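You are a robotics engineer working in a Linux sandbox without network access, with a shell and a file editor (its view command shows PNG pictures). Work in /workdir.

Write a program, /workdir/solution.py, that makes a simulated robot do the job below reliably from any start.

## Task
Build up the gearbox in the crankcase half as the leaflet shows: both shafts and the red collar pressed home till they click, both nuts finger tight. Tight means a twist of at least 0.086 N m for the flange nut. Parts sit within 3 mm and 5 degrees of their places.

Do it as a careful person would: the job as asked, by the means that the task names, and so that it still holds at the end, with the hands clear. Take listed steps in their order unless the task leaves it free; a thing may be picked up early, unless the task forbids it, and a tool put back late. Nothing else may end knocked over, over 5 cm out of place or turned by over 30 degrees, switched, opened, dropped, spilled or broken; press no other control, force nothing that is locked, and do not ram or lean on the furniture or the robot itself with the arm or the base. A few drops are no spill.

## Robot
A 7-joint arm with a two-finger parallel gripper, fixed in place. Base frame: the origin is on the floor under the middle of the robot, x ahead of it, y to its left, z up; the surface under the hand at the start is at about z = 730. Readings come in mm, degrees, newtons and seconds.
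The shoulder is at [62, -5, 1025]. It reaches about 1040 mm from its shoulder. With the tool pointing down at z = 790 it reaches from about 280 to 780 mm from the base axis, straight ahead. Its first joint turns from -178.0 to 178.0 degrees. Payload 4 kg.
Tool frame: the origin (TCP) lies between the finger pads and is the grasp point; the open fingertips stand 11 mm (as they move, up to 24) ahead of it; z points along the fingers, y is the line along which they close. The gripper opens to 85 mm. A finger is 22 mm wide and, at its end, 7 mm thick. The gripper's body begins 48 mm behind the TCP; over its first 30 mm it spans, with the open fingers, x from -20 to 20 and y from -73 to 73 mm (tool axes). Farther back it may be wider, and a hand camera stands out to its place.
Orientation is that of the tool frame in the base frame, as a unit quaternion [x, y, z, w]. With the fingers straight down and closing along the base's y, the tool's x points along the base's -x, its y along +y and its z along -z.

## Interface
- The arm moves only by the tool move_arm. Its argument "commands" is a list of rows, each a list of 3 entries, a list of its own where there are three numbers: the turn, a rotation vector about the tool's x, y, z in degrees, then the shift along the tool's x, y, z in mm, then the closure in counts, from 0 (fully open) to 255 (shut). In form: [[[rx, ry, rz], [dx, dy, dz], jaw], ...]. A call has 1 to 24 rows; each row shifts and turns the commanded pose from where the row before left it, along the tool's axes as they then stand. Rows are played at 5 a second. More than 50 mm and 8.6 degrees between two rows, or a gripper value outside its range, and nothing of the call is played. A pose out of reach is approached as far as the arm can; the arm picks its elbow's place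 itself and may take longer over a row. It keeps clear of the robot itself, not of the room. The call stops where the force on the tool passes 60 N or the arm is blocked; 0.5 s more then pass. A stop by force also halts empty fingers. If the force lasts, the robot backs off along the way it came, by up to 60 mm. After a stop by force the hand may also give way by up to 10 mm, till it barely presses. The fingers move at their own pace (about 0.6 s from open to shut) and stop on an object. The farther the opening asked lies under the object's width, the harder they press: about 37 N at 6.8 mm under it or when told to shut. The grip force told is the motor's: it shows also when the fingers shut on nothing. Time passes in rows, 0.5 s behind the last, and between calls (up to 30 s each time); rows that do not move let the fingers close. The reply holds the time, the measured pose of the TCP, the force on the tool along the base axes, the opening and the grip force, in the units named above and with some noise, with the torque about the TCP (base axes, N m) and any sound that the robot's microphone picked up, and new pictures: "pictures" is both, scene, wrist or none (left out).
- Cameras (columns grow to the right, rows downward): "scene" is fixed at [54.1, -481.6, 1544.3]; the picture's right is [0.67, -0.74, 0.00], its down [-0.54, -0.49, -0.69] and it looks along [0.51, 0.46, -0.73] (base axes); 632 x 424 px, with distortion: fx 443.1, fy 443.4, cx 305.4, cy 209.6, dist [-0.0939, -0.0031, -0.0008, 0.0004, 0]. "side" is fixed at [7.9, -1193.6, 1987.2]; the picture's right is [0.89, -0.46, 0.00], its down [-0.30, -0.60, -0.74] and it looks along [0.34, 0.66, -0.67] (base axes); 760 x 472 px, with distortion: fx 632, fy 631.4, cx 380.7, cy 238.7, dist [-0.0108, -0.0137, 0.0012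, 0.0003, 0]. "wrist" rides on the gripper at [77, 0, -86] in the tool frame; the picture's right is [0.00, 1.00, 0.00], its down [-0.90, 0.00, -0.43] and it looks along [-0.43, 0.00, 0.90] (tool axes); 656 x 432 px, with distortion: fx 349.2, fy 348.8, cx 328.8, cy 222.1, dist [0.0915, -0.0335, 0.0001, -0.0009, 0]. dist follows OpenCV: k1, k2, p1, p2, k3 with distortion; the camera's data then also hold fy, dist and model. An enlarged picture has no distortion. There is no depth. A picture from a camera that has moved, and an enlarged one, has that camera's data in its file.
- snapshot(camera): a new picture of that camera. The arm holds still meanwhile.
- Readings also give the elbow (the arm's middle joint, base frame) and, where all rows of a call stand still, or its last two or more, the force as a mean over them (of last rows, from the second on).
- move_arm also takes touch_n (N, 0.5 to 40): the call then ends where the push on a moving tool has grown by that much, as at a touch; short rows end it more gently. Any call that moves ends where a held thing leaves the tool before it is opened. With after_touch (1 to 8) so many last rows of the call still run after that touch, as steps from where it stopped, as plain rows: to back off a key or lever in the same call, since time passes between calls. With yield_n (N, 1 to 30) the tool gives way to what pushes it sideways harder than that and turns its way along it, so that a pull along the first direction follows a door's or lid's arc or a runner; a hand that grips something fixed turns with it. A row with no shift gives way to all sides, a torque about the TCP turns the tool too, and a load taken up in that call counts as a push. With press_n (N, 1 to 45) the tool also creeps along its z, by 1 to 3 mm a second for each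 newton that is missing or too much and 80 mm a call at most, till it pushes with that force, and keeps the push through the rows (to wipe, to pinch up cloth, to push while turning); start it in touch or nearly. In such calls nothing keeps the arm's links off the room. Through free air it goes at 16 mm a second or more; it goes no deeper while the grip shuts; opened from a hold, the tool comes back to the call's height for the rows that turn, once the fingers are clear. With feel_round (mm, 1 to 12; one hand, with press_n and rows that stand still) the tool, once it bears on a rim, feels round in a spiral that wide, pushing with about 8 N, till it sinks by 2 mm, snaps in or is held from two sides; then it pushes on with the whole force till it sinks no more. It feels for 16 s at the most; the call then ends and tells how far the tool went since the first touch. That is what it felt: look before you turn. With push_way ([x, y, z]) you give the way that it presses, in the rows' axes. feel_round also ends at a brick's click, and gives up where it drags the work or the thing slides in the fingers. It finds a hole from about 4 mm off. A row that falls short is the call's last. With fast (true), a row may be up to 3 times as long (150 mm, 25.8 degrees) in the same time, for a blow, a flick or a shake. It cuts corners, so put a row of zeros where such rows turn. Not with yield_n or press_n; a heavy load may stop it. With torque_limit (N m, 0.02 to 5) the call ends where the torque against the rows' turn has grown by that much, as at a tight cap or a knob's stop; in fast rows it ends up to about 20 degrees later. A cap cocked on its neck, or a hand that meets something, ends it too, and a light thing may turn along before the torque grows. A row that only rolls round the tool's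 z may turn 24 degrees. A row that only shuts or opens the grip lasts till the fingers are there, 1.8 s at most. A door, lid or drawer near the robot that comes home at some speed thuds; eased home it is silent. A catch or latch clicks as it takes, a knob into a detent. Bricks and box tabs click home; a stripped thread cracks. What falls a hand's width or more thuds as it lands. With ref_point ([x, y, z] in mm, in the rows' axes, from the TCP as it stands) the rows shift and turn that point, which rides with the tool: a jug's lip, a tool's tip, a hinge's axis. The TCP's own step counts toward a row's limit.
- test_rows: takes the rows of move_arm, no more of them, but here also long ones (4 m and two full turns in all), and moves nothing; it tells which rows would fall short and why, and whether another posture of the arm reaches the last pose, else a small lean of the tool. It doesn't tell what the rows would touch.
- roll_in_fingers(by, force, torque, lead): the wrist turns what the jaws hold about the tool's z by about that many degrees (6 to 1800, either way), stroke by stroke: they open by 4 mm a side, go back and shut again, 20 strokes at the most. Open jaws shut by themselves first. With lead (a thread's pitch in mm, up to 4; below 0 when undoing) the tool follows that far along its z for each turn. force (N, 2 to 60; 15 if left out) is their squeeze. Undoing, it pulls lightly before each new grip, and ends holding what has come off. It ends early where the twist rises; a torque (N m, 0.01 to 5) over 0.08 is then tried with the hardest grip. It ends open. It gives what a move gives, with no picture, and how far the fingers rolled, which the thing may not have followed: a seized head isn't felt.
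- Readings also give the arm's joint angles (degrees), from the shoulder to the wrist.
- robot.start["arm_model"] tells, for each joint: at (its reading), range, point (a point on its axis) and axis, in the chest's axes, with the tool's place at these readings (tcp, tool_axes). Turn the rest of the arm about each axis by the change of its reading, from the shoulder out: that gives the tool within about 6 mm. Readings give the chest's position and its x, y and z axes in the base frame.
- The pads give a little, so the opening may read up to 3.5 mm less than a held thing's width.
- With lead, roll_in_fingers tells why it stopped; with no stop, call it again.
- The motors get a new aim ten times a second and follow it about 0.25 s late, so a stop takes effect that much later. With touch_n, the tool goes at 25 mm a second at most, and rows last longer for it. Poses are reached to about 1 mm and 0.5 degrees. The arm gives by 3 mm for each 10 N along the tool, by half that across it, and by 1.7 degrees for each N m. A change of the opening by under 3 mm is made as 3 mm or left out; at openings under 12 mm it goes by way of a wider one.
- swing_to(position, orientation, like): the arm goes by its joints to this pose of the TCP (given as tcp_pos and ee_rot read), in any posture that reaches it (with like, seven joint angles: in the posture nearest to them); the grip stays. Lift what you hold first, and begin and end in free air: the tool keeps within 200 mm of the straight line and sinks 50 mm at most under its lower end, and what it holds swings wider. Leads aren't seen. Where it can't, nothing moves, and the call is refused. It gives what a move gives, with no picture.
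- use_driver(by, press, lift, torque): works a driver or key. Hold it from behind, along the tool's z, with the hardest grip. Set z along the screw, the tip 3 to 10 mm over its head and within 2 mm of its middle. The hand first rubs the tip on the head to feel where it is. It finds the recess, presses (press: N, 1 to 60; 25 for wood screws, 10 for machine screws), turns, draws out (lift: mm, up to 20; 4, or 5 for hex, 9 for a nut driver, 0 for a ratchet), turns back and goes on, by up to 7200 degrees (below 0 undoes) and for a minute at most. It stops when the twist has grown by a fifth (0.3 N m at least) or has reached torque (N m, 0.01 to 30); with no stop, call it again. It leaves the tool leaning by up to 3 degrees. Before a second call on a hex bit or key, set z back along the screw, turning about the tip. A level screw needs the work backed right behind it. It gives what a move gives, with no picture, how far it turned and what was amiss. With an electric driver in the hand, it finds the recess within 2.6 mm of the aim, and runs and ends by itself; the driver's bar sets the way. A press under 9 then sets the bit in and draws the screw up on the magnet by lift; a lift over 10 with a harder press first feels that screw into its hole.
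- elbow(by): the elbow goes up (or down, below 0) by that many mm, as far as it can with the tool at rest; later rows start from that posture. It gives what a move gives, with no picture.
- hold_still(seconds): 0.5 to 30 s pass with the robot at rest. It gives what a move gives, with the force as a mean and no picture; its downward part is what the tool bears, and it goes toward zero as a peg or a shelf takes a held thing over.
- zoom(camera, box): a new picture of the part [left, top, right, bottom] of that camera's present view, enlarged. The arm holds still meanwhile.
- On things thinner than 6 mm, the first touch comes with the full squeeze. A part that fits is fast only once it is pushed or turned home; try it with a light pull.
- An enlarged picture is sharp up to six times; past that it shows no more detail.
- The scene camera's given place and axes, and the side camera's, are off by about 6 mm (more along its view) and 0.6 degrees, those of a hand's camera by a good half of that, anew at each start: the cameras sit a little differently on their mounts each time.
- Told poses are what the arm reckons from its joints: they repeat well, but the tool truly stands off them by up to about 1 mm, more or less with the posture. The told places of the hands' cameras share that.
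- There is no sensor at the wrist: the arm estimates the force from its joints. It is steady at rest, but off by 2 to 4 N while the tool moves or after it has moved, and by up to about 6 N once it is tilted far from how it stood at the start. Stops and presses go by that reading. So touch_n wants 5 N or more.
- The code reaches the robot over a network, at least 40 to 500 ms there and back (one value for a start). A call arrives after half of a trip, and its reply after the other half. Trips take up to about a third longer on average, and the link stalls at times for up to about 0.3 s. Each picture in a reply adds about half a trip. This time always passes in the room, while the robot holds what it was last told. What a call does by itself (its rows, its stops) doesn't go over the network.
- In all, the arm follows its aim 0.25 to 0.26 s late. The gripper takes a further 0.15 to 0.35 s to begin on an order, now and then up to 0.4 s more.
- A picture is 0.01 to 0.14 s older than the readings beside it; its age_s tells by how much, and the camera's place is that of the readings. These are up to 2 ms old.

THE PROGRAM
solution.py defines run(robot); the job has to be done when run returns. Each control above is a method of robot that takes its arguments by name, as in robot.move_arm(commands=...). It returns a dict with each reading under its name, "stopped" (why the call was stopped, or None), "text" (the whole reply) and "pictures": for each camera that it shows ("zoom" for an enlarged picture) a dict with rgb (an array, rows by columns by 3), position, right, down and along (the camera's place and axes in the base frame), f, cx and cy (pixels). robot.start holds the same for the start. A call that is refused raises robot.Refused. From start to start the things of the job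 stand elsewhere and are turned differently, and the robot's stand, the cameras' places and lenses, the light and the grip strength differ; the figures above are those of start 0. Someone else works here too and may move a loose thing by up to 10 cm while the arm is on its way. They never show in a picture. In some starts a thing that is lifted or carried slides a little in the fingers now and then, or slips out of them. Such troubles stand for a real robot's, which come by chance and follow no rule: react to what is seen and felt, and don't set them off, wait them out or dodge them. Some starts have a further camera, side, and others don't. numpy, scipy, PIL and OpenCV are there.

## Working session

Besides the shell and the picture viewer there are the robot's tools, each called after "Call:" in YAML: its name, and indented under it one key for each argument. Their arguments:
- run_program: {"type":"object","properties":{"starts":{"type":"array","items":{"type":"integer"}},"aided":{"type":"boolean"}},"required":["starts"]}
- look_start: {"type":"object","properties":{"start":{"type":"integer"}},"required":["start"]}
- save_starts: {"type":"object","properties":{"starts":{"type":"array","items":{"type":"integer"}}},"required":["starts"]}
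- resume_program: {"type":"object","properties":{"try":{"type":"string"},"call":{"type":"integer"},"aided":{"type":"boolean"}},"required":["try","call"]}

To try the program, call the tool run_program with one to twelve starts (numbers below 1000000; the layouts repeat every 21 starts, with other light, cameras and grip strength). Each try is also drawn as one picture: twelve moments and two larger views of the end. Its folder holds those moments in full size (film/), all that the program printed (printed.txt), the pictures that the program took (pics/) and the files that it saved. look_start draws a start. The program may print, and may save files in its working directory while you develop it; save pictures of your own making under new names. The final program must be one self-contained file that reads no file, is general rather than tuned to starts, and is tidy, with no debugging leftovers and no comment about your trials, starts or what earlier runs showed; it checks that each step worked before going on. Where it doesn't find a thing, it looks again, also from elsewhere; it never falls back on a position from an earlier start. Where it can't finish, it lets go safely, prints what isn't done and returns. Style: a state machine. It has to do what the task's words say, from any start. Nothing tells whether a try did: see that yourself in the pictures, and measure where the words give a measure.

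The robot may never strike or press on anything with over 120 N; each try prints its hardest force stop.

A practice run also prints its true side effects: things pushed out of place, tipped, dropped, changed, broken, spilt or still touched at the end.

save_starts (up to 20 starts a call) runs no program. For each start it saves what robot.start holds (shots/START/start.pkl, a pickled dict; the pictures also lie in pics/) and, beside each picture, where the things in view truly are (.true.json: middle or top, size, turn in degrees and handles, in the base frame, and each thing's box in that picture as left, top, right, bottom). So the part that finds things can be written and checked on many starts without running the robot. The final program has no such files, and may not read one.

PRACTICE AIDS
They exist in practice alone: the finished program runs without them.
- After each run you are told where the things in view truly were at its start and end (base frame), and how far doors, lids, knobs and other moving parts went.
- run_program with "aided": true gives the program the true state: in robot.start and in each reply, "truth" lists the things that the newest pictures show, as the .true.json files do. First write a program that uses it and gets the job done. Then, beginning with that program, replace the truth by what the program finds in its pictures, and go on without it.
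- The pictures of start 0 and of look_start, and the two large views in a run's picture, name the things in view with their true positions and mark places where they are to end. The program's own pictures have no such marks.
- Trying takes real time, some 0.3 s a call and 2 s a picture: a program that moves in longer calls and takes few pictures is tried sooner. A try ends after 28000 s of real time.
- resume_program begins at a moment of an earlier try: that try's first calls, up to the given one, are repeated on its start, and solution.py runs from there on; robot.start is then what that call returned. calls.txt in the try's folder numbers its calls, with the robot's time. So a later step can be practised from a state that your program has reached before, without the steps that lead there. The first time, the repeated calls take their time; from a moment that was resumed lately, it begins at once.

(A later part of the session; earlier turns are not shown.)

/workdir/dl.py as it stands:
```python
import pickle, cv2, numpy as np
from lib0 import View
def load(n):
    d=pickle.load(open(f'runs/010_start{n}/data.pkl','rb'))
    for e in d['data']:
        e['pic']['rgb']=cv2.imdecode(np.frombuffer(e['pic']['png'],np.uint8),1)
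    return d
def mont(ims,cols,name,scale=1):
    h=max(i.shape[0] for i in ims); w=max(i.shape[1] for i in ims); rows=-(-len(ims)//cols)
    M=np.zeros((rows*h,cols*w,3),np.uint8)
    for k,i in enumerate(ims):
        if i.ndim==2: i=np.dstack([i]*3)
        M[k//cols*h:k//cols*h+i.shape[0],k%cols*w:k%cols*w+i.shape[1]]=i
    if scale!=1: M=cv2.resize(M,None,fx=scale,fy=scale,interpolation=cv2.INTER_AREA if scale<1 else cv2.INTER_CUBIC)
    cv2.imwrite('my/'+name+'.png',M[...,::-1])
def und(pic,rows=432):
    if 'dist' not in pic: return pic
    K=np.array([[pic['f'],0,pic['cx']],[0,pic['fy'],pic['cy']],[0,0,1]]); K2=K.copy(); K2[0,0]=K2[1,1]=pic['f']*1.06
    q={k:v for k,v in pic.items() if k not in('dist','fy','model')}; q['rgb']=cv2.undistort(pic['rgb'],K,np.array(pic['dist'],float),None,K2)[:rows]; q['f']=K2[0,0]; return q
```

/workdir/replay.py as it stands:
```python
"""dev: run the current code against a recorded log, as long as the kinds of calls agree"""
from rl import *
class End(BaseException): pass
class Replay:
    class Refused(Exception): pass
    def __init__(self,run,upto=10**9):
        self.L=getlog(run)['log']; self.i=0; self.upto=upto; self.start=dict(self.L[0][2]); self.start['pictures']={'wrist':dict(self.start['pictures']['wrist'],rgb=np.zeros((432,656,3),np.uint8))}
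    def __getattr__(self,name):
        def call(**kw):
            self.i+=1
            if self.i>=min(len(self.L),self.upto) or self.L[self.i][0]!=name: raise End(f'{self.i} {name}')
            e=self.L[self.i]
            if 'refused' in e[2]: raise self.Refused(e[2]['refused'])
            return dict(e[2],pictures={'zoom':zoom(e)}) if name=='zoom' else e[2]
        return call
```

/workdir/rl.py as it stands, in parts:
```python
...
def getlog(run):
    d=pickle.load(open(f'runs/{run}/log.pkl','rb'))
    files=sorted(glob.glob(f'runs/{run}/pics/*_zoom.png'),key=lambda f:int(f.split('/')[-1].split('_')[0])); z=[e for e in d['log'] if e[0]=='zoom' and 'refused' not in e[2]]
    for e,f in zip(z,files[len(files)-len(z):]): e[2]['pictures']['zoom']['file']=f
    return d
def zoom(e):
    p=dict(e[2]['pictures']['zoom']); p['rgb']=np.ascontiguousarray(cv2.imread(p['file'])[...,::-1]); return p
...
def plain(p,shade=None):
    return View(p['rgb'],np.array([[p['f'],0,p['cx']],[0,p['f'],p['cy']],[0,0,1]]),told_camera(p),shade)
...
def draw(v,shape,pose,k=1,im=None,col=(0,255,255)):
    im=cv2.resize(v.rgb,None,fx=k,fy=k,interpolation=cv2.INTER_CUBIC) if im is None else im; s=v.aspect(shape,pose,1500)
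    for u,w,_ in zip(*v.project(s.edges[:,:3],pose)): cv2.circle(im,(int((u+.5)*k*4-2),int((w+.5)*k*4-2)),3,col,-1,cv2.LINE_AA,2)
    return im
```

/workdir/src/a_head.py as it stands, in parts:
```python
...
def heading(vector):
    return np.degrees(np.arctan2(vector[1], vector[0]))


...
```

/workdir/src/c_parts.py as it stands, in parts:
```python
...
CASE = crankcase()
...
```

Call:
run_program:
  starts: [20,21,22,23,24,25,26,27]

```text
start 20: the program ran to its end; ended at 1505 s after 651 calls; force stops 0; side effects: none; picture: runs/020_start20/film.png
truly, at the start (base frame, mm): crankcase half middle [604.0, 13.0, 787.0], turned -93.0 degrees; red ringed bright gear middle [437.0, -275.0, 736.0], turned 84.0 degrees; red ringed dark gear middle [630.0, 219.0, 736.0], turned -102.0 degrees; yellow ringed bright gear middle [660.0, 359.0, 736.0], turned -11.0 degrees; yellow ringed dark gear middle [693.0, -238.0, 736.0], turned -17.0 degrees; green ringed bright gear middle [737.0, -86.0, 736.0], turned 95.0 degrees; green ringed dark gear middle [430.0, 290.0, 736.0], turned 120.0 degrees; blue ringed bright gear middle [728.0, 60.0, 736.0], turned -114.0 degrees; blue ringed dark gear middle [585.0, -329.0, 736.0], turned 171.0 degrees; small bronze spacer middle [516.0, -324.0, 735.0], turned -125.0 degrees; large bronze spacer middle [808.0, 363.0, 735.0], turned 61.0 degrees; distance tube middle [484.0, -15.0, 757.0], turned 139.0 degrees; distance tube middle [374.0, -119.0, 757.0], turned -178.0 degrees; bearing bridge middle [801.0, 192.0, 735.0], turned 90.0 degrees; black oil seal middle [472.0, -211.0, 734.0], turned -18.0 degrees; front sprocket middle [780.0, -313.0, 735.0], turned 13.0 degrees
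truly, at the end (base frame, mm): crankcase half middle [605.0, 13.0, 787.0], turned -93.0 degrees; red ringed bright gear middle [606.0, 34.0, 768.0], turned 103.0 degrees; red ringed dark gear middle [604.0, -8.0, 768.0], turned -30.0 degrees; yellow ringed bright gear middle [606.0, 34.0, 780.0], turned -59.0 degrees; yellow ringed dark gear middle [604.0, -9.0, 780.0], turned 129.0 degrees; green ringed bright gear middle [606.0, 34.0, 792.0], turned 108.0 degrees; green ringed dark gear middle [603.0, -9.0, 792.0], turned -106.0 degrees; blue ringed bright gear middle [606.0, 34.0, 804.0], turned -133.0 degrees; blue ringed dark gear middle [604.0, -8.0, 804.0], turned -54.0 degrees; small bronze spacer middle [606.0, 33.0, 815.0], turned -116.0 degrees; distance tube middle [609.0, 95.0, 793.0], turned 156.0 degrees; distance tube middle [600.0, -70.0, 793.0], turned 85.0 degrees; bearing bridge middle [605.0, 13.0, 826.0], turned -93.0 degrees; black oil seal middle [604.0, -8.0, 835.0], turned -172.0 degrees; front sprocket middle [604.0, -8.0, 844.0], turned 98.0 degrees; bright input shaft middle [606.0, 34.0, 790.0], turned 178.0 degrees
The dark shaft is in place: it clicked.
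The bright shaft is in place: it clicked.
The red ringed bright gear is in place.
The red ringed dark gear slipped from the fingers.
The red ringed dark gear is in place.
The yellow ringed bright gear is in place.
The yellow ringed dark gear is in place.
The green ringed bright gear is in place.
The green ringed dark gear is in place.
The blue ringed bright gear is in place.
The blue ringed dark gear is in place.
The distance tube is in place.
The distance tube is in place.
The small spacer is in place.
The large spacer is in place.
The bearing bridge is in place.
The oil seal is in place.
The flange nut is in place: it bears a twist of 0.18 N m.
The flange nut is in place: it bears a twist of 0.18 N m.
The front sprocket is in place.
The red collar is in place: it clicked.

start 21: the program ran to its end; ended at 1419 s after 629 calls; force stops 0; side effects: none; picture: runs/020_start21/film.png
truly, at the start (base frame, mm): crankcase half middle [620.0, 0.0, 787.0], turned -90.0 degrees; red ringed bright gear middle [574.0, -148.0, 736.0], turned 20.0 degrees; red ringed dark gear middle [476.0, 64.0, 736.0], turned -113.0 degrees; yellow ringed bright gear middle [580.0, 262.0, 736.0], turned 174.0 degrees; yellow ringed dark gear middle [611.0, -270.0, 736.0], turned -172.0 degrees; green ringed bright gear middle [661.0, -169.0, 736.0], turned -49.0 degrees; green ringed dark gear middle [461.0, -79.0, 736.0], turned -156.0 degrees; blue ringed bright gear middle [836.0, 261.0, 736.0], turned -37.0 degrees; blue ringed dark gear middle [469.0, -369.0, 736.0], turned 51.0 degrees; small bronze spacer middle [345.0, -211.0, 735.0], turned -144.0 degrees; large bronze spacer middle [626.0, 350.0, 735.0], turned 157.0 degrees; distance tube middle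 [563.0, 205.0, 757.0], turned -36.0 degrees; distance tube middle [539.0, -351.0, 757.0], turned -66.0 degrees; bearing bridge middle [786.0, 103.0, 735.0], turned -89.0 degrees; black oil seal middle [372.0, -107.0, 734.0], turned 80.0 degrees; front sprocket middle [796.0, -303.0, 735.0], turned 4.0 degrees
truly, at the end (base frame, mm): crankcase half middle [620.0, 0.0, 787.0], turned -90.0 degrees; red ringed bright gear middle [621.0, 21.0, 768.0], turned 39.0 degrees; red ringed dark gear middle [620.0, -22.0, 768.0], turned 30.0 degrees; yellow ringed bright gear middle [620.0, 21.0, 780.0], turned 56.0 degrees; yellow ringed dark gear middle [620.0, -21.0, 780.0], turned -91.0 degrees; green ringed bright gear middle [621.0, 21.0, 792.0], turned -108.0 degrees; green ringed dark gear middle [620.0, -21.0, 792.0], turned 176.0 degrees; blue ringed bright gear middle [621.0, 21.0, 804.0], turned -110.0 degrees; blue ringed dark gear middle [620.0, -21.0, 804.0], turned -111.0 degrees; small bronze spacer middle [621.0, 21.0, 815.0], turned 169.0 degrees; large bronze spacer middle [621.0, -21.0, 815.0], turned -129.0 degrees; distance tube middle [621.0, 83.0, 793.0], turned -97.0 degrees; distance tube middle [621.0, -83.0, 793.0], turned 94.0 degrees; bearing bridge middle [621.0, 0.0, 826.0], turned -90.0 degrees; black oil seal middle [620.0, -21.0, 835.0], turned -176.0 degrees; front sprocket middle [621.0, -21.0, 844.0], turned 79.0 degrees
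The dark shaft is in place: it clicked.
The bright shaft is in place: it clicked.
The red ringed bright gear is in place.
The red ringed dark gear is in place.
The yellow ringed bright gear is in place.
The yellow ringed dark gear is in place.
The green ringed bright gear is in place.
The green ringed dark gear is in place.
The blue ringed bright gear is in place.
The blue ringed dark gear is in place.
The distance tube is in place.
The distance tube is in place.
The small spacer is in place.
The large spacer is in place.
The bearing bridge is in place.
The oil seal is in place.
The flange nut is in place: it bears a twist of 0.18 N m.
The flange nut is in place: it bears a twist of 0.18 N m.
The front sprocket is in place.
The red collar is in place: it clicked.

start 22: the program ran to its end; ended at 1859 s after 703 calls; force stops 0; side effects: none; picture: runs/020_start22/film.png
truly, at the start (base frame, mm): crankcase half middle [674.0, -3.0, 787.0], turned -69.0 degrees; red ringed bright gear middle [453.0, 144.0, 736.0], turned -107.0 degrees; red ringed dark gear middle [430.0, 226.0, 736.0], turned 77.0 degrees; yellow ringed bright gear middle [753.0, 184.0, 736.0], turned -34.0 degrees; yellow ringed dark gear middle [690.0, -265.0, 736.0], turned 16.0 degrees; green ringed bright gear middle [485.0, 39.0, 736.0], turned -65.0 degrees; green ringed dark gear middle [739.0, 386.0, 736.0], turned 108.0 degrees; blue ringed bright gear middle [760.0, 270.0, 736.0], turned -164.0 degrees; blue ringed dark gear middle [521.0, -66.0, 736.0], turned -162.0 degrees; small bronze spacer middle [470.0, -226.0, 735.0], turned -124.0 degrees; large bronze spacer middle [378.0, 307.0, 735.0], turned 67.0 degrees; distance tube middle [428.0, 440.0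, 757.0], turned 127.0 degrees; distance tube middle [458.0, -182.0, 757.0], turned 128.0 degrees; bearing bridge middle [832.0, 426.0, 735.0], turned -81.0 degrees; black oil seal middle [819.0, -12.0, 734.0], turned -8.0 degrees; front sprocket middle [376.0, -20.0, 735.0], turned 39.0 degrees
truly, at the end (base frame, mm): crankcase half middle [675.0, -3.0, 787.0], turned -68.0 degrees; red ringed bright gear middle [667.0, 17.0, 768.0], turned 78.0 degrees; red ringed dark gear middle [682.0, -22.0, 768.0], turned -110.0 degrees; yellow ringed bright gear middle [667.0, 17.0, 780.0], turned -118.0 degrees; yellow ringed dark gear middle [682.0, -23.0, 780.0], turned -166.0 degrees; green ringed bright gear middle [667.0, 17.0, 792.0], turned -11.0 degrees; green ringed dark gear middle [682.0, -22.0, 792.0], turned 179.0 degrees; blue ringed bright gear middle [667.0, 17.0, 804.0], turned 125.0 degrees; blue ringed dark gear middle [683.0, -22.0, 804.0], turned 24.0 degrees; large bronze spacer middle [683.0, -22.0, 815.0], turned 30.0 degrees; distance tube middle [644.0, 74.0, 793.0], turned 14.0 degrees; distance tube middle [706.0, -80.0, 793.0], turned 176.0 degrees; bearing bridge middle [675.0, -2.0, 826.0], turned -69.0 degrees; black oil seal middle [683.0, -22.0, 835.0], turned 74.0 degrees; front sprocket middle [683.0, -22.0, 844.0], turned 133.0 degrees; bright input shaft middle [667.0, 17.0, 790.0], turned -98.0 degrees
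The dark shaft is in place: it clicked.
The bright shaft is in place: it clicked.
The red ringed bright gear is in place.
The red ringed dark gear is in place.
The yellow ringed bright gear is in place.
The yellow ringed dark gear is in place.
The green ringed bright gear is in place.
The green ringed dark gear is in place.
The blue ringed bright gear is in place.
The blue ringed dark gear is in place.
The distance tube is in place.
The distance tube is in place.
The small spacer is in place.
The large spacer is in place.
The bearing bridge is in place.
The oil seal is in place.
The flange nut is in place: it bears a twist of 0.18 N m.
The flange nut is in place: it bears a twist of 0.18 N m.
The front sprocket is in place.
The red collar is in place: it clicked.

start 23: the program ran to its end; ended at 1546 s after 624 calls; force stops 0; side effects: none; picture: runs/020_start23/film.png
truly, at the start (base frame, mm): crankcase half middle [618.0, -23.0, 787.0], turned -91.0 degrees; red ringed bright gear middle [520.0, -172.0, 736.0], turned 64.0 degrees; red ringed dark gear middle [626.0, 156.0, 736.0], turned -89.0 degrees; yellow ringed bright gear middle [448.0, -39.0, 736.0], turned 121.0 degrees; yellow ringed dark gear middle [449.0, -192.0, 736.0], turned 7.0 degrees; green ringed bright gear middle [702.0, -236.0, 736.0], turned -99.0 degrees; green ringed dark gear middle [431.0, 104.0, 736.0], turned -106.0 degrees; blue ringed bright gear middle [794.0, 203.0, 736.0], turned -16.0 degrees; blue ringed dark gear middle [763.0, -370.0, 736.0], turned 154.0 degrees; small bronze spacer middle [687.0, -180.0, 735.0], turned -126.0 degrees; large bronze spacer middle [426.0, 372.0, 735.0], turned 31.0 degrees; distance tube middle [809.0,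 29.0, 757.0], turned -91.0 degrees; distance tube middle [658.0, -345.0, 757.0], turned -69.0 degrees; bearing bridge middle [733.0, -34.0, 735.0], turned 94.0 degrees; black oil seal middle [587.0, -178.0, 734.0], turned -89.0 degrees; front sprocket middle [586.0, -371.0, 735.0], turned -125.0 degrees
truly, at the end (base frame, mm): crankcase half middle [618.0, -23.0, 787.0], turned -91.0 degrees; red ringed bright gear middle [618.0, -3.0, 768.0], turned -36.0 degrees; red ringed dark gear middle [617.0, -44.0, 768.0], turned -74.0 degrees; yellow ringed bright gear middle [618.0, -2.0, 780.0], turned -179.0 degrees; yellow ringed dark gear middle [617.0, -44.0, 780.0], turned -160.0 degrees; green ringed bright gear middle [619.0, -2.0, 792.0], turned -81.0 degrees; green ringed dark gear middle [617.0, -44.0, 792.0], turned -29.0 degrees; blue ringed bright gear middle [618.0, -3.0, 804.0], turned -111.0 degrees; blue ringed dark gear middle [617.0, -44.0, 804.0], turned -93.0 degrees; small bronze spacer middle [618.0, -2.0, 815.0], turned -158.0 degrees; large bronze spacer middle [617.0, -44.0, 815.0], turned -28.0 degrees; distance tube middle [616.0, -106.0, 793.0], turned 0.0 degrees; distance tube middle [619.0, 59.0, 793.0], turned -25.0 degrees; bearing bridge middle [618.0, -23.0, 826.0], turned -91.0 degrees; black oil seal middle [618.0, -45.0, 835.0], turned -59.0 degrees; front sprocket middle [618.0, -44.0, 844.0], turned -19.0 degrees
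The dark shaft is in place: it clicked.
The bright shaft is in place: it clicked.
The red ringed bright gear is in place.
The red ringed dark gear is in place.
The yellow ringed bright gear is in place.
The yellow ringed dark gear is in place.
The green ringed bright gear is in place.
The green ringed dark gear is in place.
The blue ringed bright gear is in place.
The blue ringed dark gear slipped from the fingers.
The blue ringed dark gear slipped from the fingers.
The blue ringed dark gear is in place.
The distance tube is in place.
The distance tube is in place.
The small spacer is in place.
The large spacer is in place.
The bearing bridge is in place.
The oil seal is in place.
The flange nut is in place: it bears a twist of 0.18 N m.
The flange nut is in place: it bears a twist of 0.18 N m.
The front sprocket is in place.
The red collar is in place: it clicked.

start 24: the program ran to its end; ended at 1330 s after 684 calls; force stops 0; side effects: none; picture: runs/020_start24/film.png
truly, at the start (base frame, mm): crankcase half middle [619.0, 13.0, 787.0], turned -90.0 degrees; red ringed bright gear middle [458.0, 16.0, 736.0], turned 71.0 degrees; red ringed dark gear middle [597.0, 415.0, 736.0], turned 116.0 degrees; yellow ringed bright gear middle [485.0, 140.0, 736.0], turned -95.0 degrees; yellow ringed dark gear middle [475.0, -91.0, 736.0], turned -59.0 degrees; green ringed bright gear middle [577.0, -251.0, 736.0], turned -158.0 degrees; green ringed dark gear middle [735.0, 68.0, 736.0], turned 25.0 degrees; blue ringed bright gear middle [553.0, 253.0, 736.0], turned 20.0 degrees; blue ringed dark gear middle [653.0, -290.0, 736.0], turned 130.0 degrees; small bronze spacer middle [700.0, -230.0, 735.0], turned 102.0 degrees; large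 bronze spacer middle [792.0, 289.0, 735.0], turned 176.0 degrees; distance tube middle [783.0, 336.0, 757.0], turned 65.0 degrees; distance tube middle [658.0, -229.0, 757.0], turned 115.0 degrees; bearing bridge middle [773.0, -82.0, 735.0], turned 69.0 degrees; black oil seal middle [505.0, -269.0, 734.0], turned 169.0 degrees; front sprocket middle [823.0, 66.0, 735.0], turned -86.0 degrees
truly, at the end (base frame, mm): crankcase half middle [619.0, 13.0, 787.0], turned -89.0 degrees; red ringed bright gear middle [619.0, 34.0, 768.0], turned 117.0 degrees; red ringed dark gear middle [619.0, -8.0, 768.0], turned 108.0 degrees; yellow ringed bright gear middle [619.0, 34.0, 780.0], turned -93.0 degrees; yellow ringed dark gear middle [620.0, -9.0, 780.0], turned -88.0 degrees; green ringed bright gear middle [619.0, 34.0, 792.0], turned -152.0 degrees; green ringed dark gear middle [619.0, -9.0, 792.0], turned 106.0 degrees; blue ringed bright gear middle [619.0, 34.0, 804.0], turned -36.0 degrees; blue ringed dark gear middle [619.0, -9.0, 804.0], turned -73.0 degrees; small bronze spacer middle [495.0, 35.0, 735.0], turned 0.0 degrees; large bronze spacer middle [792.0, 289.0, 735.0], turned 176.0 degrees; distance tube middle [620.0, -71.0, 793.0], turned 113.0 degrees; distance tube middle [619.0, 95.0, 793.0], turned 53.0 degrees; bearing bridge middle [773.0, -82.0, 735.0], turned 69.0 degrees; black oil seal middle [505.0, -269.0, 734.0], turned 169.0 degrees; front sprocket middle [823.0, 66.0, 735.0], turned -86.0 degrees
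The dark shaft is in place: it clicked.
The bright shaft is in place: it clicked.
The red ringed bright gear is in place.
The red ringed dark gear is in place.
The yellow ringed bright gear is in place.
The yellow ringed dark gear is in place.
The green ringed bright gear is in place.
The green ringed dark gear is in place.
The blue ringed bright gear is in place.
The blue ringed dark gear is in place.
The distance tube is in place.
The distance tube is in place.
Not done: small spacer, large spacer, bearing bridge, oil seal, flange nut, flange nut, front sprocket, red collar

start 25: the program ran to its end; ended at 1429 s after 589 calls; force stops 0; side effects: none; picture: runs/020_start25/film.png
truly, at the start (base frame, mm): crankcase half middle [621.0, -15.0, 787.0], turned -89.0 degrees; red ringed bright gear middle [518.0, -21.0, 736.0], turned -8.0 degrees; red ringed dark gear middle [758.0, 345.0, 736.0], turned -123.0 degrees; yellow ringed bright gear middle [619.0, 239.0, 736.0], turned 59.0 degrees; yellow ringed dark gear middle [608.0, -182.0, 736.0], turned -164.0 degrees; green ringed bright gear middle [391.0, -32.0, 736.0], turned -94.0 degrees; green ringed dark gear middle [504.0, 53.0, 736.0], turned 100.0 degrees; blue ringed bright gear middle [486.0, 180.0, 736.0], turned 73.0 degrees; blue ringed dark gear middle [701.0, -277.0, 736.0], turned 75.0 degrees; small bronze spacer middle [457.0, -213.0, 735.0], turned -153.0 degrees; large bronze spacer middle [809.0, 274.0, 735.0], turned 89.0 degrees; distance tube middle [822.0, 140.0, 757.0], turned -54.0 degrees; distance tube middle [759.0, -303.0, 757.0], turned -58.0 degrees; bearing bridge middle [746.0, 13.0, 735.0], turned -83.0 degrees; black oil seal middle [539.0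, -373.0, 734.0], turned -108.0 degrees; front sprocket middle [732.0, -197.0, 735.0], turned -40.0 degrees
truly, at the end (base frame, mm): crankcase half middle [619.0, -16.0, 787.0], turned -89.0 degrees; red ringed bright gear middle [619.0, 5.0, 768.0], turned -90.0 degrees; red ringed dark gear middle [620.0, -38.0, 768.0], turned -96.0 degrees; yellow ringed bright gear middle [620.0, 5.0, 780.0], turned -54.0 degrees; yellow ringed dark gear middle [620.0, -37.0, 780.0], turned -28.0 degrees; green ringed bright gear middle [619.0, 5.0, 792.0], turned -25.0 degrees; green ringed dark gear middle [620.0, -37.0, 792.0], turned -154.0 degrees; blue ringed bright gear middle [620.0, 5.0, 804.0], turned 58.0 degrees; blue ringed dark gear middle [619.0, -37.0, 804.0], turned -119.0 degrees; small bronze spacer middle [619.0, 5.0, 815.0], turned -151.0 degrees; large bronze spacer middle [619.0, -37.0, 815.0], turned 134.0 degrees; distance tube middle [619.0, 67.0, 793.0], turned -159.0 degrees; distance tube middle [621.0, -99.0, 793.0], turned 63.0 degrees; bearing bridge middle [619.0, -16.0, 826.0], turned -89.0 degrees; black oil seal middle [620.0, -37.0, 835.0], turned -1.0 degrees; front sprocket middle [619.0, -37.0, 844.0], turned 154.0 degrees
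The dark shaft is in place: it clicked.
The bright shaft is in place: it clicked.
The red ringed bright gear is in place.
The red ringed dark gear is in place.
The yellow ringed bright gear is in place.
The yellow ringed dark gear is in place.
The green ringed bright gear is in place.
The green ringed dark gear is in place.
The blue ringed bright gear is in place.
The blue ringed dark gear is in place.
The distance tube is in place.
The distance tube is in place.
The small spacer is in place.
The large spacer is in place.
The bearing bridge is in place.
The oil seal is in place.
The flange nut is in place: it bears a twist of 0.18 N m.
The flange nut is in place: it bears a twist of 0.18 N m.
The front sprocket is in place.
The red collar is in place: it clicked.

start 26: the program ran to its end; ended at 1515 s after 646 calls; force stops 0; side effects: none; picture: runs/020_start26/film.png
truly, at the start (base frame, mm): crankcase half middle [644.0, 31.0, 787.0], turned -89.0 degrees; red ringed bright gear middle [573.0, -179.0, 736.0], turned 12.0 degrees; red ringed dark gear middle [446.0, 215.0, 736.0], turned -137.0 degrees; yellow ringed bright gear middle [655.0, 262.0, 736.0], turned -30.0 degrees; yellow ringed dark gear middle [492.0, -128.0, 736.0], turned -153.0 degrees; green ringed bright gear middle [605.0, -247.0, 736.0], turned 133.0 degrees; green ringed dark gear middle [404.0, 312.0, 736.0], turned 59.0 degrees; blue ringed bright gear middle [480.0, 51.0, 736.0], turned -12.0 degrees; blue ringed dark gear middle [570.0, 247.0, 736.0], turned -98.0 degrees; small bronze spacer middle [441.0, -297.0, 735.0], turned -45.0 degrees; large bronze spacer middle [630.0, 336.0, 735.0], turned -37.0 degrees; distance tube middle [743.0, 122.0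, 757.0], turned 160.0 degrees; distance tube middle [664.0, -173.0, 757.0], turned 57.0 degrees; bearing bridge middle [790.0, -98.0, 735.0], turned 115.0 degrees; black oil seal middle [804.0, -269.0, 734.0], turned -64.0 degrees; front sprocket middle [519.0, -292.0, 735.0], turned -149.0 degrees
truly, at the end (base frame, mm): crankcase half middle [637.0, 30.0, 787.0], turned -91.0 degrees; red ringed bright gear middle [637.0, 51.0, 768.0], turned 36.0 degrees; red ringed dark gear middle [637.0, 9.0, 768.0], turned 149.0 degrees; yellow ringed bright gear middle [638.0, 51.0, 780.0], turned -85.0 degrees; yellow ringed dark gear middle [637.0, 9.0, 780.0], turned -81.0 degrees; green ringed bright gear middle [637.0, 51.0, 792.0], turned 38.0 degrees; green ringed dark gear middle [637.0, 8.0, 792.0], turned 129.0 degrees; blue ringed bright gear middle [637.0, 51.0, 804.0], turned 19.0 degrees; blue ringed dark gear middle [636.0, 9.0, 804.0], turned 12.0 degrees; small bronze spacer middle [637.0, 50.0, 815.0], turned -1.0 degrees; large bronze spacer middle [637.0, 9.0, 815.0], turned 37.0 degrees; distance tube middle [636.0, -53.0, 793.0], turned -18.0 degrees; distance tube middle [638.0, 113.0, 793.0], turned -36.0 degrees; bearing bridge middle [637.0, 30.0, 826.0], turned -90.0 degrees; black oil seal middle [637.0, 9.0, 835.0], turned 12.0 degrees; front sprocket middle [637.0, 9.0, 844.0], turned -43.0 degrees
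The dark shaft is in place: it clicked.
The bright shaft is in place: it clicked.
The red ringed bright gear is in place.
The red ringed dark gear is in place.
The yellow ringed bright gear is in place.
The yellow ringed dark gear is in place.
The green ringed bright gear is in place.
The green ringed dark gear is in place.
The blue ringed bright gear is in place.
The blue ringed dark gear is in place.
The distance tube is in place.
The distance tube is in place.
The small spacer is in place.
The large spacer is in place.
The bearing bridge is in place.
The oil seal is in place.
The flange nut is in place: it bears a twist of 0.18 N m.
The flange nut is in place: it bears a twist of 0.18 N m.
The front sprocket is in place.
The red collar is in place: it clicked.

start 27: the program ran to its end; ended at 1448 s after 625 calls; force stops 0; side effects: none; picture: runs/020_start27/film.png
truly, at the start (base frame, mm): crankcase half middle [605.0, 1.0, 787.0], turned -91.0 degrees; red ringed bright gear middle [743.0, -220.0, 736.0], turned -137.0 degrees; red ringed dark gear middle [582.0, 358.0, 736.0], turned 143.0 degrees; yellow ringed bright gear middle [559.0, 249.0, 736.0], turned -141.0 degrees; yellow ringed dark gear middle [469.0, -189.0, 736.0], turned -13.0 degrees; green ringed bright gear middle [616.0, -279.0, 736.0], turned -169.0 degrees; green ringed dark gear middle [793.0, 186.0, 736.0], turned -83.0 degrees; blue ringed bright gear middle [427.0, 54.0, 736.0], turned -89.0 degrees; blue ringed dark gear middle [452.0, -82.0, 736.0], turned -86.0 degrees; small bronze spacer middle [743.0, -285.0, 735.0], turned 160.0 degrees; large bronze spacer middle [748.0, 314.0, 735.0], turned 123.0 degrees; distance tube middle [737.0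, 85.0, 757.0], turned 40.0 degrees; distance tube middle [613.0, -399.0, 757.0], turned -92.0 degrees; bearing bridge middle [749.0, -63.0, 735.0], turned -84.0 degrees; black oil seal middle [565.0, -170.0, 734.0], turned 129.0 degrees; front sprocket middle [887.0, -298.0, 735.0], turned 78.0 degrees
truly, at the end (base frame, mm): crankcase half middle [605.0, 1.0, 787.0], turned -91.0 degrees; red ringed bright gear middle [605.0, 22.0, 768.0], turned -180.0 degrees; red ringed dark gear middle [605.0, -20.0, 768.0], turned 165.0 degrees; yellow ringed bright gear middle [606.0, 22.0, 780.0], turned 125.0 degrees; yellow ringed dark gear middle [605.0, -20.0, 780.0], turned 165.0 degrees; green ringed bright gear middle [606.0, 22.0, 792.0], turned 134.0 degrees; green ringed dark gear middle [606.0, -20.0, 792.0], turned -9.0 degrees; blue ringed bright gear middle [606.0, 22.0, 804.0], turned 167.0 degrees; blue ringed dark gear middle [606.0, -20.0, 804.0], turned -86.0 degrees; small bronze spacer middle [606.0, 23.0, 815.0], turned 101.0 degrees; large bronze spacer middle [605.0, -20.0, 815.0], turned 153.0 degrees; distance tube middle [606.0, 84.0, 793.0], turned -69.0 degrees; distance tube middle [604.0, -82.0, 793.0], turned 102.0 degrees; bearing bridge middle [606.0, 2.0, 826.0], turned -91.0 degrees; black oil seal middle [605.0, -20.0, 835.0], turned -98.0 degrees; front sprocket middle [605.0, -19.0, 844.0], turned 166.0 degrees
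The dark shaft is in place: it clicked.
The bright shaft is in place: it clicked.
The red ringed bright gear is in place.
The red ringed dark gear is in place.
The yellow ringed bright gear is in place.
The yellow ringed dark gear is in place.
The green ringed bright gear is in place.
The green ringed dark gear is in place.
The blue ringed bright gear is in place.
The blue ringed dark gear is in place.
The distance tube is in place.
The distance tube is in place.
The small spacer is in place.
The large spacer is in place.
The bearing bridge is in place.
The oil seal is in place.
The flange nut is in place: it bears a twist of 0.18 N m.
The flange nut is in place: it bears a twist of 0.18 N m.
The front sprocket is in place.
The red collar is in place: it clicked.
```

```bash
cd /workdir; for r in 20 21 22 23 24 25 26 27; do echo "== $r"; python3 sm.py 020_start$r | sed -E 's/([A-Z]{3})[A-Z_]*@/\1@/g'; done
```

```text
== 20
dark..; dark..2.25 0.75; brig..2.75 1.25; red ..0.75; red ringed dark gear t227: FIN@128 PIC@131 CAR@138 [139 stopped in row 8: the held thing] CHE@139 level=None level=None FIN@147 PIC@150 CAR@156 THR@160 CHE@165 level=0.25 NEX@170
yell..0.5; yell..0.0; gree..1.25; green ringed dark gear t430: FIN@244 PIC@247 CAR@252 THR@256 [263 stopped in row 3: it sank and be] CHE@264 level=6.5 MES@269 CHE@276 level=1.0 NEX@281
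blue..-0.25; blue ringed dark gear t547: FIN@307 PIC@310 CAR@315 THR@319 CHE@326 level=7.25 MES@331 CHE@342 level=1.25 NEX@347
dist..1.75; dist..0.5; smal..0.75; larg..0.5; bearing bridge t786: FIN@441 PIC@444 CAR@452 SET@455 FIN@459 PIC@464 CAR@469 THR@473 CHE@477 level=0.0 NEX@482
oil seal t872: FIN@482 PIC@485 CAR@491 THR@496 [501 stopped in row 3: it sank and be] CHE@502 level=0.25 NEX@507
flan..7.75 0.25; flan..7.0 -1.25; fron..-0.25; red collar t1443: FIN@614 PIC@617 CAR@622 THR@626 [629 stopped in row 3: it sank and be] CHE@630 level=2.0 PRE@635 <snap> CHE@644 level=0.25 NEX@650
 t1502: FIN@650

== 21
dark..; dark..2.75 2.0; brig..3.0 1.75; red ..0.0; red ringed dark gear t213: FIN@134 PIC@137 CAR@143 THR@147 CHE@154 level=6.75 MES@159 CHE@169 level=0.75 NEX@174
yell..0.75; yellow ringed dark gear t330: FIN@198 PIC@201 CAR@206 THR@210 CHE@217 level=6.5 MES@222 CHE@233 level=1.5 NEX@238
gree..-0.25; green ringed dark gear t439: FIN@259 PIC@262 CAR@268 THR@272 CHE@278 level=8.0 MES@283 CHE@293 level=1.25 NEX@298
blue..0.0; blue..0.0; dist..0.25; dist..-0.25; smal..0.25; larg..-0.25; bear..-0.25; oil ..0.75; flan..7.25 -0.25; flan..6.75 -0.5; fron..-1.0; red collar t1356: FIN@593 PIC@596 CAR@601 THR@605 [608 stopped in row 3: it sank and be] CHE@609 level=0.5 PRE@614 <snap> CHE@622 [623 stopped in row 2: the held thing] level=0.5 NEX@628
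 t1415: FIN@628

== 22
dark..; dark shaft t53: SUR@29 FIN@53 CAL@53 SUR@63 FIN@81 CAL@81 FIN@91 PIC@94 CAR@100 THR@104 CHE@109 level=2.5 PRE@114 <snap> CHE@124 level=1.25 NEX@130
brig..2.75 1.25; red ..0.0; red ..1.0; yell..-0.25; yellow ringed dark gear t478: FIN@240 PIC@243 CAR@249 THR@254 CHE@263 level=7.5 MES@268 CHE@277 level=1.0 NEX@282
green ringed bright gear t572: FIN@282 PIC@285 CAR@290 THR@294 [297 stopped in row 3: it sank and be] CHE@298 level=-0.5 NEX@303
green ringed dark gear t622: FIN@303 PIC@306 CAR@311 THR@315 CHE@325 level=8.0 MES@331 CHE@342 level=1.25 NEX@347
blue..-0.25; blue..-0.5; dist..0.0; dist..0.25; small spacer t936: FIN@449 PIC@452 CAR@457 THR@461 [468 stopped in row 3: it sank and be] CHE@469 level=-0.5 NEX@474
larg..0.25; bearing bridge t1039: FIN@495 PIC@498 RAK@498 FIN@504 PIC@509 RAK@509 FIN@515 PIC@520 CAR@525 THR@529 CHE@535 level=0.0 NEX@540
oil seal t1160: FIN@540 PIC@543 CAR@548 THR@552 [559 stopped in row 3: it sank and be] CHE@560 level=0.5 NEX@565
flan..7.75 0.0; flan..8.0 0.0; fron..-0.5; red collar t1775: FIN@662 PIC@665 CAR@671 THR@675 CHE@681 level=1.25 PRE@686 <snap> CHE@696 [697 stopped in row 3: the held thing] level=0.5 NEX@702
 t1853: FIN@702

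== 23
dark..; dark..2.75 2.0; brig..1.5 1.0; red ringed bright gear t189: FIN@106 PIC@109 CAR@116 THR@120 [123 stopped in row 3: it sank and be] CHE@124 level=0.25 NEX@129
red ..0.75; yell..1.5; yell..1.0; gree..-0.75; gree..1.25; blue..0.0; blue ringed dark gear t518: FIN@276 PIC@279 CAR@284 [285 stopped in row 7: the held thing] CHE@285 level=None level=None FIN@293 PIC@296 CAR@303 [304 stopped in row 8: the held thing] CHE@304 level=None level=None FIN@311 PIC@314 CAR@319 THR@323 CHE@328 level=0.75 NEX@333
dist..-0.75; dist..0.25; small spacer t729: FIN@378 PIC@381 CAR@387 THR@391 [398 stopped in row 3: it sank and be] CHE@399 level=0.0 NEX@404
larg..0.5; bear..0.0; oil seal t877: FIN@452 PIC@455 CAR@460 THR@464 [471 stopped in row 3: it sank and be] CHE@472 level=-2.5 NEX@477
flan..6.25 -1.0; flan..6.0 -1.5; fron..-2.0; red collar t1464: FIN@579 PIC@582 CAR@589 THR@593 [600 stopped in row 3: it sank and be] CHE@601 level=1.0 PRE@606 <snap> CHE@616 [618 stopped in row 2: the held thing] level=-0.25 NEX@623
 t1541: FIN@623

== 24
dark..; dark..2.5 1.0; bright shaft t104: FIN@65 PIC@68 CAR@73 THR@77 [82 stopped in row 3: it sank and be] CHE@83 level=1.75 PRE@88 <snap> CHE@98 level=0.5 NEX@104
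red ringed bright gear t170: FIN@104 PIC@107 CAR@113 THR@117 [123 stopped in row 3: it sank and be] CHE@124 level=0.25 NEX@129
red ..0.75; yellow ringed bright gear t261: FIN@153 PIC@156 CAR@161 THR@165 [171 stopped in row 3: it sank and be] CHE@172 level=0.0 NEX@177
yell..0.25; green ringed bright gear t351: FIN@205 PIC@208 CAR@214 THR@218 [222 stopped in row 3: it sank and be] CHE@223 level=0.25 NEX@228
green ringed dark gear t394: FIN@228 PIC@231 CAR@237 THR@241 CHE@249 level=9.0 MES@255 CHE@264 level=0.75 NEX@269
blue ringed bright gear t469: FIN@269 PIC@272 CAR@277 THR@281 [288 stopped in row 3: it sank and be] CHE@289 level=0.25 NEX@294
blue ringed dark gear t513: FIN@294 PIC@297 CAR@302 THR@306 CHE@315 level=12.25 MES@320 CHE@328 level=0.5 NEX@333
distance tube t588: FIN@333 PIC@336 CAR@341 CAR@345 SET@347 FIN@351 PIC@356 CAR@361 CAR@365 SET@367 FIN@371 PIC@376 CAR@381 THR@385 CHE@390 level=-3.75 NEX@395
dist..-0.5; small spacer t773: FIN@422 PIC@425 CAR@430 THR@434 SET@434 FIN@438 PIC@443 CAR@448 THR@452 SET@452 FIN@456 PIC@461 CAR@466 THR@470 SET@470 FIN@474 PIC@479 CAR@484 THR@488 SET@488 FIN@492 PIC@497 CAR@503 THR@507 SET@507 FIN@511 PIC@516 CAR@521 THR@525 SET@525 FIN@529 PIC@534 CAR@540 THR@544 SET@544 FIN@548 PIC@553 CAR@558 THR@562 SET@562 FIN@566 PIC@583 FIN@589 PIC@594 CAR@600 THR@604 SET@604 FIN@608 PIC@613 CAR@620 THR@624 SET@624 FIN@628 PIC@633 CAR@638 THR@642 SET@642 FIN@646 PIC@651 CAR@656 THR@660 SET@660 FIN@664 PIC@669 CAR@674 THR@678 SET@678 FIN@682

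== 25
dark..; dark..2.0 1.5; brig..2.0 1.25; red ..0.25; red ..0.25; yellow ringed bright gear t269: FIN@157 PIC@160 CAR@165 THR@169 [176 stopped in row 3: it sank and be] CHE@177 level=-0.25 NEX@182
yell..0.75; gree..0.75; gree..0.5; blue..-0.75; blue..1.25; dist..-0.25; dist..0.25; smal..-0.25; larg..1.5; bear..0.0; oil seal t764: FIN@412 PIC@415 CAR@420 THR@424 [431 stopped in row 3: it sank and be] CHE@432 level=0.0 NEX@437
flan..5.75 -1.25; flan..7.0 -0.75; fron..0.0; red ..1.0 0.25;  t1425: FIN@588

== 26
dark..; dark shaft t41: SUR@29 FIN@53 CAL@53 FIN@63 PIC@66 CAR@71 THR@75 CHE@83 level=3.5 PRE@88 <snap> CHE@95 level=1.5 NEX@101
brig..3.0 1.25; red ringed bright gear t234: FIN@142 PIC@145 CAR@150 THR@154 [161 stopped in row 3: it sank and be] CHE@162 level=1.0 NEX@167
red ringed dark gear t287: FIN@167 PIC@170 FIN@175 PIC@180 CAR@186 THR@190 CHE@195 level=0.5 NEX@200
yell..-0.25; yell..0.25; gree..0.5; gree..0.25; blue..0.0; blue ringed dark gear t574: FIN@322 PIC@325 CAR@332 THR@336 CHE@341 level=7.75 MES@346 CHE@353 level=0.75 NEX@358
dist..-1.25; dist..0.25; smal..-0.75; larg..0.0; bear..0.0; oil ..1.0; flan..6.25 -1.5; flange nut t1152: FIN@540 PIC@543 CAR@548 THR@552 [555 stopped in row 3: it sank and be] CHE@556 level=6.75 TIG@561 CHE@577 level=-1.25 NEX@582
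fron..-1.0; red collar t1441: FIN@606 PIC@609 CAR@614 THR@618 [625 stopped in row 3: it sank and be] CHE@626 level=1.25 PRE@631 <snap> CHE@639 [640 stopped in row 3: the held thing] level=0.25 NEX@645
 t1510: FIN@645

== 27
dark..; dark..3.0 1.75; brig..2.5 1.5; red ..0.0; red ringed dark gear t215: FIN@132 PIC@135 CAR@141 THR@145 CHE@150 level=7.0 MES@155 CHE@167 level=0.5 NEX@172
yellow ringed bright gear t288: FIN@172 SUR@182 FIN@200 FIN@200 PIC@207 CAR@212 THR@216 CHE@221 level=0.5 NEX@226
yell..1.25; gree..0.75; gree..0.0; blue..-0.25; blue..0.0; dist..1.25; dist..0.75; small spacer t680: FIN@399 PIC@402 CAR@408 THR@412 [415 stopped in row 3: it sank and be] CHE@416 level=1.25 NEX@421
larg..0.75; bear..0.0; oil seal t799: FIN@465 PIC@468 CAR@474 THR@478 [483 stopped in row 3: it sank and be] CHE@484 level=1.75 NEX@489
flan..7.25 0.0; flan..7.25 -0.75; fron..0.5; red collar t1378: FIN@588 PIC@591 CAR@597 THR@601 [606 stopped in row 3: it sank and be] CHE@607 level=1.0 PRE@612 <snap> CHE@618 level=0.25 NEX@624
 t1443: FIN@624
```

```bash
cd /workdir && python3 sm.py 020_start21 614 624 -v | cut -c1-200; python3 sm.py 020_start24 333 395 -f | cut -c1-2500;  python3 sm.py 020_start24 422 440 -f | cut -c1-1500; for r in 22 26 24; do python3 sm.py 020_start$r 0 92 -f -a| sed -E 's/\((block|dark sh)[^)]*\)//g' | head -2 | cut -c1-2200; done
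```

```text
614 zoom [257, 84, 404, 182]
 level=0.5
red collar t1393: PRESS@614
615 move 1  t1396 [612.9 -20.1 976. ] F [-0.5  1.1 -0.1] w17.6   
616 move 14  t1400 [620.7 -21.6 899.3] F [0.2 1.4 0.3] w17.6   
617 move 2 {'touch_n': 9} t1400 [621.1 -21.6 888. ] F [0.  0.7 1.4] w17.6   
618 move 2  t1401 [621.1 -21.7 889.1] F [0.5 0.9 0.8] w17.6   
619 move 2  t1402 [621.2 -21.  888.5] F [-0.1 -0.7  0.5] w17.6   
620 move 7 {'touch_n': 6} t1404 [621.4 -20.8 883.6] F [-0.1 -1.7  5.1] w17.6   
621 move 4 {'press_n': 15} t1406 [621.6 -20.8 883.4] F [-3.  -1.5 14.5] w18.0   
622 move 4 {'press_n': 25} t1408 [621.1 -20.7 882.3] F [-5.9  1.  24.2] w16.8  snap 
red collar t1408: CHECK@622
623 move 4  t1409 [621.  -20.7 882.5] F [-0.4  1.  -0.1] w15.2 stopped in row 2: the held thing left the tool; the commanded pose is   
624 move 4  t1410 [621.1 -20.6 898.4] F [-0.4 -0.1 -0.4] w18.4   

 level=0.5
blue ringed dark gear t588: NEXT@333
distance tube t588: FIND@333 (distance tube 1.17 1.00 0.9 d0.3) PICK@336 CARRY@341 (case 0.95 0.98 0.4 d2.2) (distance tube 0.58 0.88 0.5 d2.1) (distance tube 0.77 0.92 0.7 d3.3) (distance tube 0.51 0.92 0.7 d1.6) (distance tube 0.64 0.95 0.3 d3.2) (distance tube 0.53 0.96 0.4 d0.4) (distance tube 0.64 0.95 0.3 d2.9) (distance tube 0.55 0.95 0.3 d0.8) (distance tube 0.60 0.96 0.0 d1.2) (distance tube 0.46 0.95 0.0 d2.2) (distance tube 0.61 0.79 0.0 d1.6) (distance tube 0.46 0.79 0.0 d1.0) (distance tube 0.89 0.98 0.2 d3.7) (distance tube 0.66 0.98 0.2 d0.9) (distance tube 0.76 0.92 0.3 d7.6) (distance tube 0.56 0.92 0.3 d0.7) (distance tube 0.78 0.92 0.7 d9.6) (distance tube 0.51 0.92 0.7 d1.2) (distance tube 0.78 0.92 0.7 d4.8) (distance tube 0.51 0.92 0.7 d1.5) (distance tube 0.77 0.92 0.7 d3.8) (distance tube 0.50 0.92 0.7 d1.5) (distance tube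 0.80 0.91 0.6 d4.2) (distance tube 0.59 0.91 0.6 d1.2) (distance tube 0.71 0.88 0.1 d2.8) (distance tube 0.51 0.83 0.1 d0.5) (distance tube 0.62 0.85 0.2 d4.5) (distance tube 0.46 0.88 0.2 d0.4) (distance tube 0.55 0.82 0.1 d9.4) (distance tube 0.46 0.77 0.0 d2.1) (distance tube 0.60 0.86 0.0 d2.6) (distance tube 0.46 0.82 0.0 d0.5) (distance tube 0.69 0.74 0.0 d2.4) (distance tube 0.45 0.80 0.0 d0.4) (distance tube 0.71 0.70 0.0 d5.1) (distance tube 0.53 0.81 0.0 d0.8) CARRY@345 (distance tube 0.62 0.77 0.7 d1.4) (distance tube 0.77 0.78 0.7 d1.5) (distance tube 0.64 0.75 0.7 d1.7) (distance tube 0.74 0.72 0.2 d4.1) (distance tube 0.57 0.69 0.3 d0.6) (distance tube 0.73 0.71 0.2 d2.3) (distance tube 0.58 0.70 0.3 d0.5) (distance tube 0.64 0.72 0.0 d4.5) (distance tube 0.55 0.70 0.2 d4.5) (distance tube 0.58 0.67 0.2 d5.8) (distance tube 0.46 0.73 0.2 d0.8) (distance tube 0.72 0.94 0.2 d12.6) (distance tube 0.55 0.94 0.2 d1.2) (distance tube 0.74 0.65 0.2 d3.3) (distance tube 0.55 0.66 0.2 d0.5) (distance tube 0.82 0.66 0.6 d6.7) (distance tube 0.64 0.64 0.6 d1.5) (distance tube 0.83 0.65 0.6 d1.6) (distance tube 0.65 0.64 0.6 d0.7) (distance tube 0.78 0.78 0.7 d3.6) (distance tube 0.64 0.78 0.7 d1.0) (distance tube 0.78 0.71 0.5 d7.9) (distance tube 0.64 0.78 0.7 d1.3) (distance tube 0.75 0.76 0.6 d13.9) (distance tube 0.67 0.63 0.5 d1.0) (distance tube 0.62 0.69 0.3 d3.0) (distance tube 0.50 0.63 0.3 d1.1) (distance tube 0.62 0.54 0.3 d2.1) (distance tube 0.51 0.49 0.3 d2.2) (distance tube 0.66 0.56 0.3 d2.2) (distance tube 0.52 0.52 0.3 d0.7) (distance tube 0.69 0.55 0.2 d5.7) (distance tube 0.48 0.62 0.4 d4.9)
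distance tube t726: FIND@395

 level=-0.5
distance tube t773: NEXT@422
small spacer t773: FIND@422 (small spacer 1.23 1.00 0.9 d0.1) (large spacer 0.48 0.38 1.0 d3.4) (flange nut 0.75 0.62 0.5 d1.9) PICK@425 CARRY@430 (case 0.89 0.91 0.3 d3.7) (small spacer 1.16 0.96 0.2 d3.3) (small spacer 1.20 0.98 0.2 d3.4) (small spacer 1.16 0.95 0.2 d0.7) THREAD@434 SET_DOWN@434 FIND@438

dark shaft t0: START@0 SURVEY@1 FIND_CASE@19 CALIBRATE@19 (case 0.76 0.78 0.0 d9.5) (case 0.69 0.78 0.0 d9.8) (case 0.70 0.75 0.1 d2.0) (case 0.79 0.79 0.0 d1.5) (case 0.74 0.77 0.0 d3.2) (case 0.58 0.79 0.0 d0.8) (case 0.59 0.78 0.0 d1.5) (case 0.59 0.73 0.1 d1.2) (case 0.58 0.80 0.0 d3.7) (case 0.61 0.76 0.0 d2.5) (case 0.74 0.73 0.0 d1.2) (case 0.71 0.75 0.0 d2.6) (case 0.65 0.79 0.1 d0.8) (case 0.67 0.78 0.0 d2.1) (case 0.72 0.74 0.0 d2.0)
dark shaft t53: SURVEY@29 FIND_CASE@53 CALIBRATE@53 (case 0.88 0.77 0.0 d8.3) (case 0.83 0.75 0.0 d8.6) (case 0.73 0.78 0.0 d2.7) (case 0.78 0.78 0.1 d2.1) (case 0.83 0.78 0.0 d2.1) (case 0.74 0.78 0.0 d0.3) (case 0.69 0.76 0.0 d1.1) (case 0.65 0.78 0.0 d4.5) (case 0.70 0.76 0.1 d1.2) (case 0.73 0.78 0.0 d1.8) (case 0.66 0.77 0.0 d0.4) (case 0.62 0.77 0.1 d0.5) (case 0.57 0.77 0.0 d3.7) (case 0.66 0.76 0.0 d0.6) (case 0.63 0.76 0.0 d1.5) SURVEY@63 FIND_CASE@81 CALIBRATE@81 (case 1.01 0.99 0.0 d5.8) (case 1.00 0.99 0.0 d6.1) (case 0.98 0.96 0.1 d1.4) (case 0.95 0.97 0.0 d4.8) (case 1.00 0.97 0.0 d4.3) (case 0.98 0.99 0.0 d3.7) (case 1.06 0.99 0.0 d3.6) (case 1.01 0.98 0.1 d4.4) (case 1.03 0.98 0.0 d3.4) (case 0.99 0.98 0.0 d3.9) (case 1.21 1.00 0.1 d4.0) (case 1.29 1.00 0.0 d3.7) (case 1.23 0.99 0.0 d4.7) (case 1.27 1.00 0.0 d3.5) (case 1.23 1.00 0.0 d3.9) FIND@91
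dark shaft t0: START@0 SURVEY@1 FIND_CASE@19 CALIBRATE@19 (case 0.89 0.78 0.0 d6.9) (case 0.84 0.75 0.1 d6.7) (case 0.72 0.77 0.0 d2.7) (case 0.74 0.77 0.1 d8.1) (case 0.84 0.77 0.1 d8.2) (case 0.71 0.77 0.0 d1.8) (case 0.68 0.75 0.1 d4.8) (case 0.71 0.78 0.0 d5.3) (case 0.67 0.76 0.1 d3.4) (case 0.70 0.79 0.1 d4.5) (case 0.69 0.75 0.1 d2.6) (case 0.62 0.75 0.1 d3.5) (case 0.52 0.76 0.0 d2.5) (case 0.61 0.76 0.1 d1.7) (case 0.68 0.77 0.0 d3.5)
dark shaft t41: SURVEY@29 FIND_CASE@53 CALIBRATE@53 (case 1.07 0.99 0.0 d2.7) (case 0.88 0.98 0.0 d2.8) (case 0.93 0.98 0.0 d3.0) (case 0.83 0.97 0.1 d1.1) (case 1.01 0.99 0.1 d0.5) (case 1.30 0.99 0.0 d6.7) (case 1.34 0.98 0.0 d6.7) (case 1.21 0.99 0.0 d6.4) (case 1.35 1.00 0.1 d6.7) (case 1.33 1.00 0.1 d6.7) (case 1.15 0.99 0.1 d6.5) (case 1.10 0.97 0.1 d6.6) (case 1.01 0.98 0.0 d6.2) (case 1.17 0.98 0.0 d6.8) (case 1.08 0.99 0.0 d6.6) FIND@63  PICK@66 CARRY@71 (case 1.36 0.99 0.6 d0.4)    THREAD@75 CHECK@83 (case 1.18 0.98 0.4 d0.3) (case 1.20 0.86 0.3 d0.3) level=3.5 PRESS@88
dark shaft t0: START@0 SURVEY@1 FIND_CASE@19 CALIBRATE@19 (case 1.37 0.99 0.0 d3.9) (case 1.36 0.99 0.0 d4.3) (case 1.48 0.99 0.0 d2.7) (case 1.32 0.99 0.1 d3.3) (case 1.45 1.00 0.0 d3.2) (case 1.42 1.00 0.0 d2.6) (case 1.42 0.99 0.0 d2.2) (case 1.32 0.99 0.0 d2.3) (case 1.42 0.98 0.1 d2.5) (case 1.47 1.00 0.0 d2.4) (case 1.15 0.98 0.0 d2.7) (case 1.14 0.97 0.0 d2.2) (case 1.00 0.99 0.0 d2.4) (case 1.18 0.98 0.1 d2.6) (case 1.23 0.99 0.0 d2.4)
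dark shaft t41: FIND@29  PICK@32 CARRY@37 (case 1.33 0.97 0.4 d0.4)    THREAD@41 CHECK@47 (case 1.06 0.98 0.4 d1.7) (case 1.06 0.86 0.3 d1.7) level=2.5 PRESS@52 <snap> CHECK@59 (case 0.95 0.98 0.4 d0.2) (case 1.00 0.84 0.3 d0.1) level=1.0 NEXT@65
```

```bash
cd /workdir && cat > t44.py <<'E'
from rl import *
from own import own
ims=[]
for run in ('020_start22','020_start26'):
    d=getlog(run); L=d['log']
    f=[n for n in d['notes'] if n[1]=='fit' and n[0]==29]
    print(f[0][5][:3,3],heading(f[0][5][:3,0]),f[0][6][:3,3])
    ims.append(draw(plain(zoom(L[21])),CASE,f[0][5])); ims.append(draw(plain(zoom(L[25])),CASE,f[0][5]))
d=getlog('020_start24'); L=d['log']
for i in (344,345,347,384,385,395):
    print(i,L[i][0])
    if L[i][0]=='zoom': ims.append(zoom(L[i])['rgb'])
mont(ims,2,'a',0.8)
E
python3 t44.py
```

```text
[673.52  -7.68 730.  ] 98.84629482917093 [680.16  -0.9  730.  ]
[639.    28.73 730.  ] -78.61465269108166 [644.74  32.62 730.  ]
344 zoom
345 zoom
347 zoom
384 zoom
385 zoom
395 zoom
```

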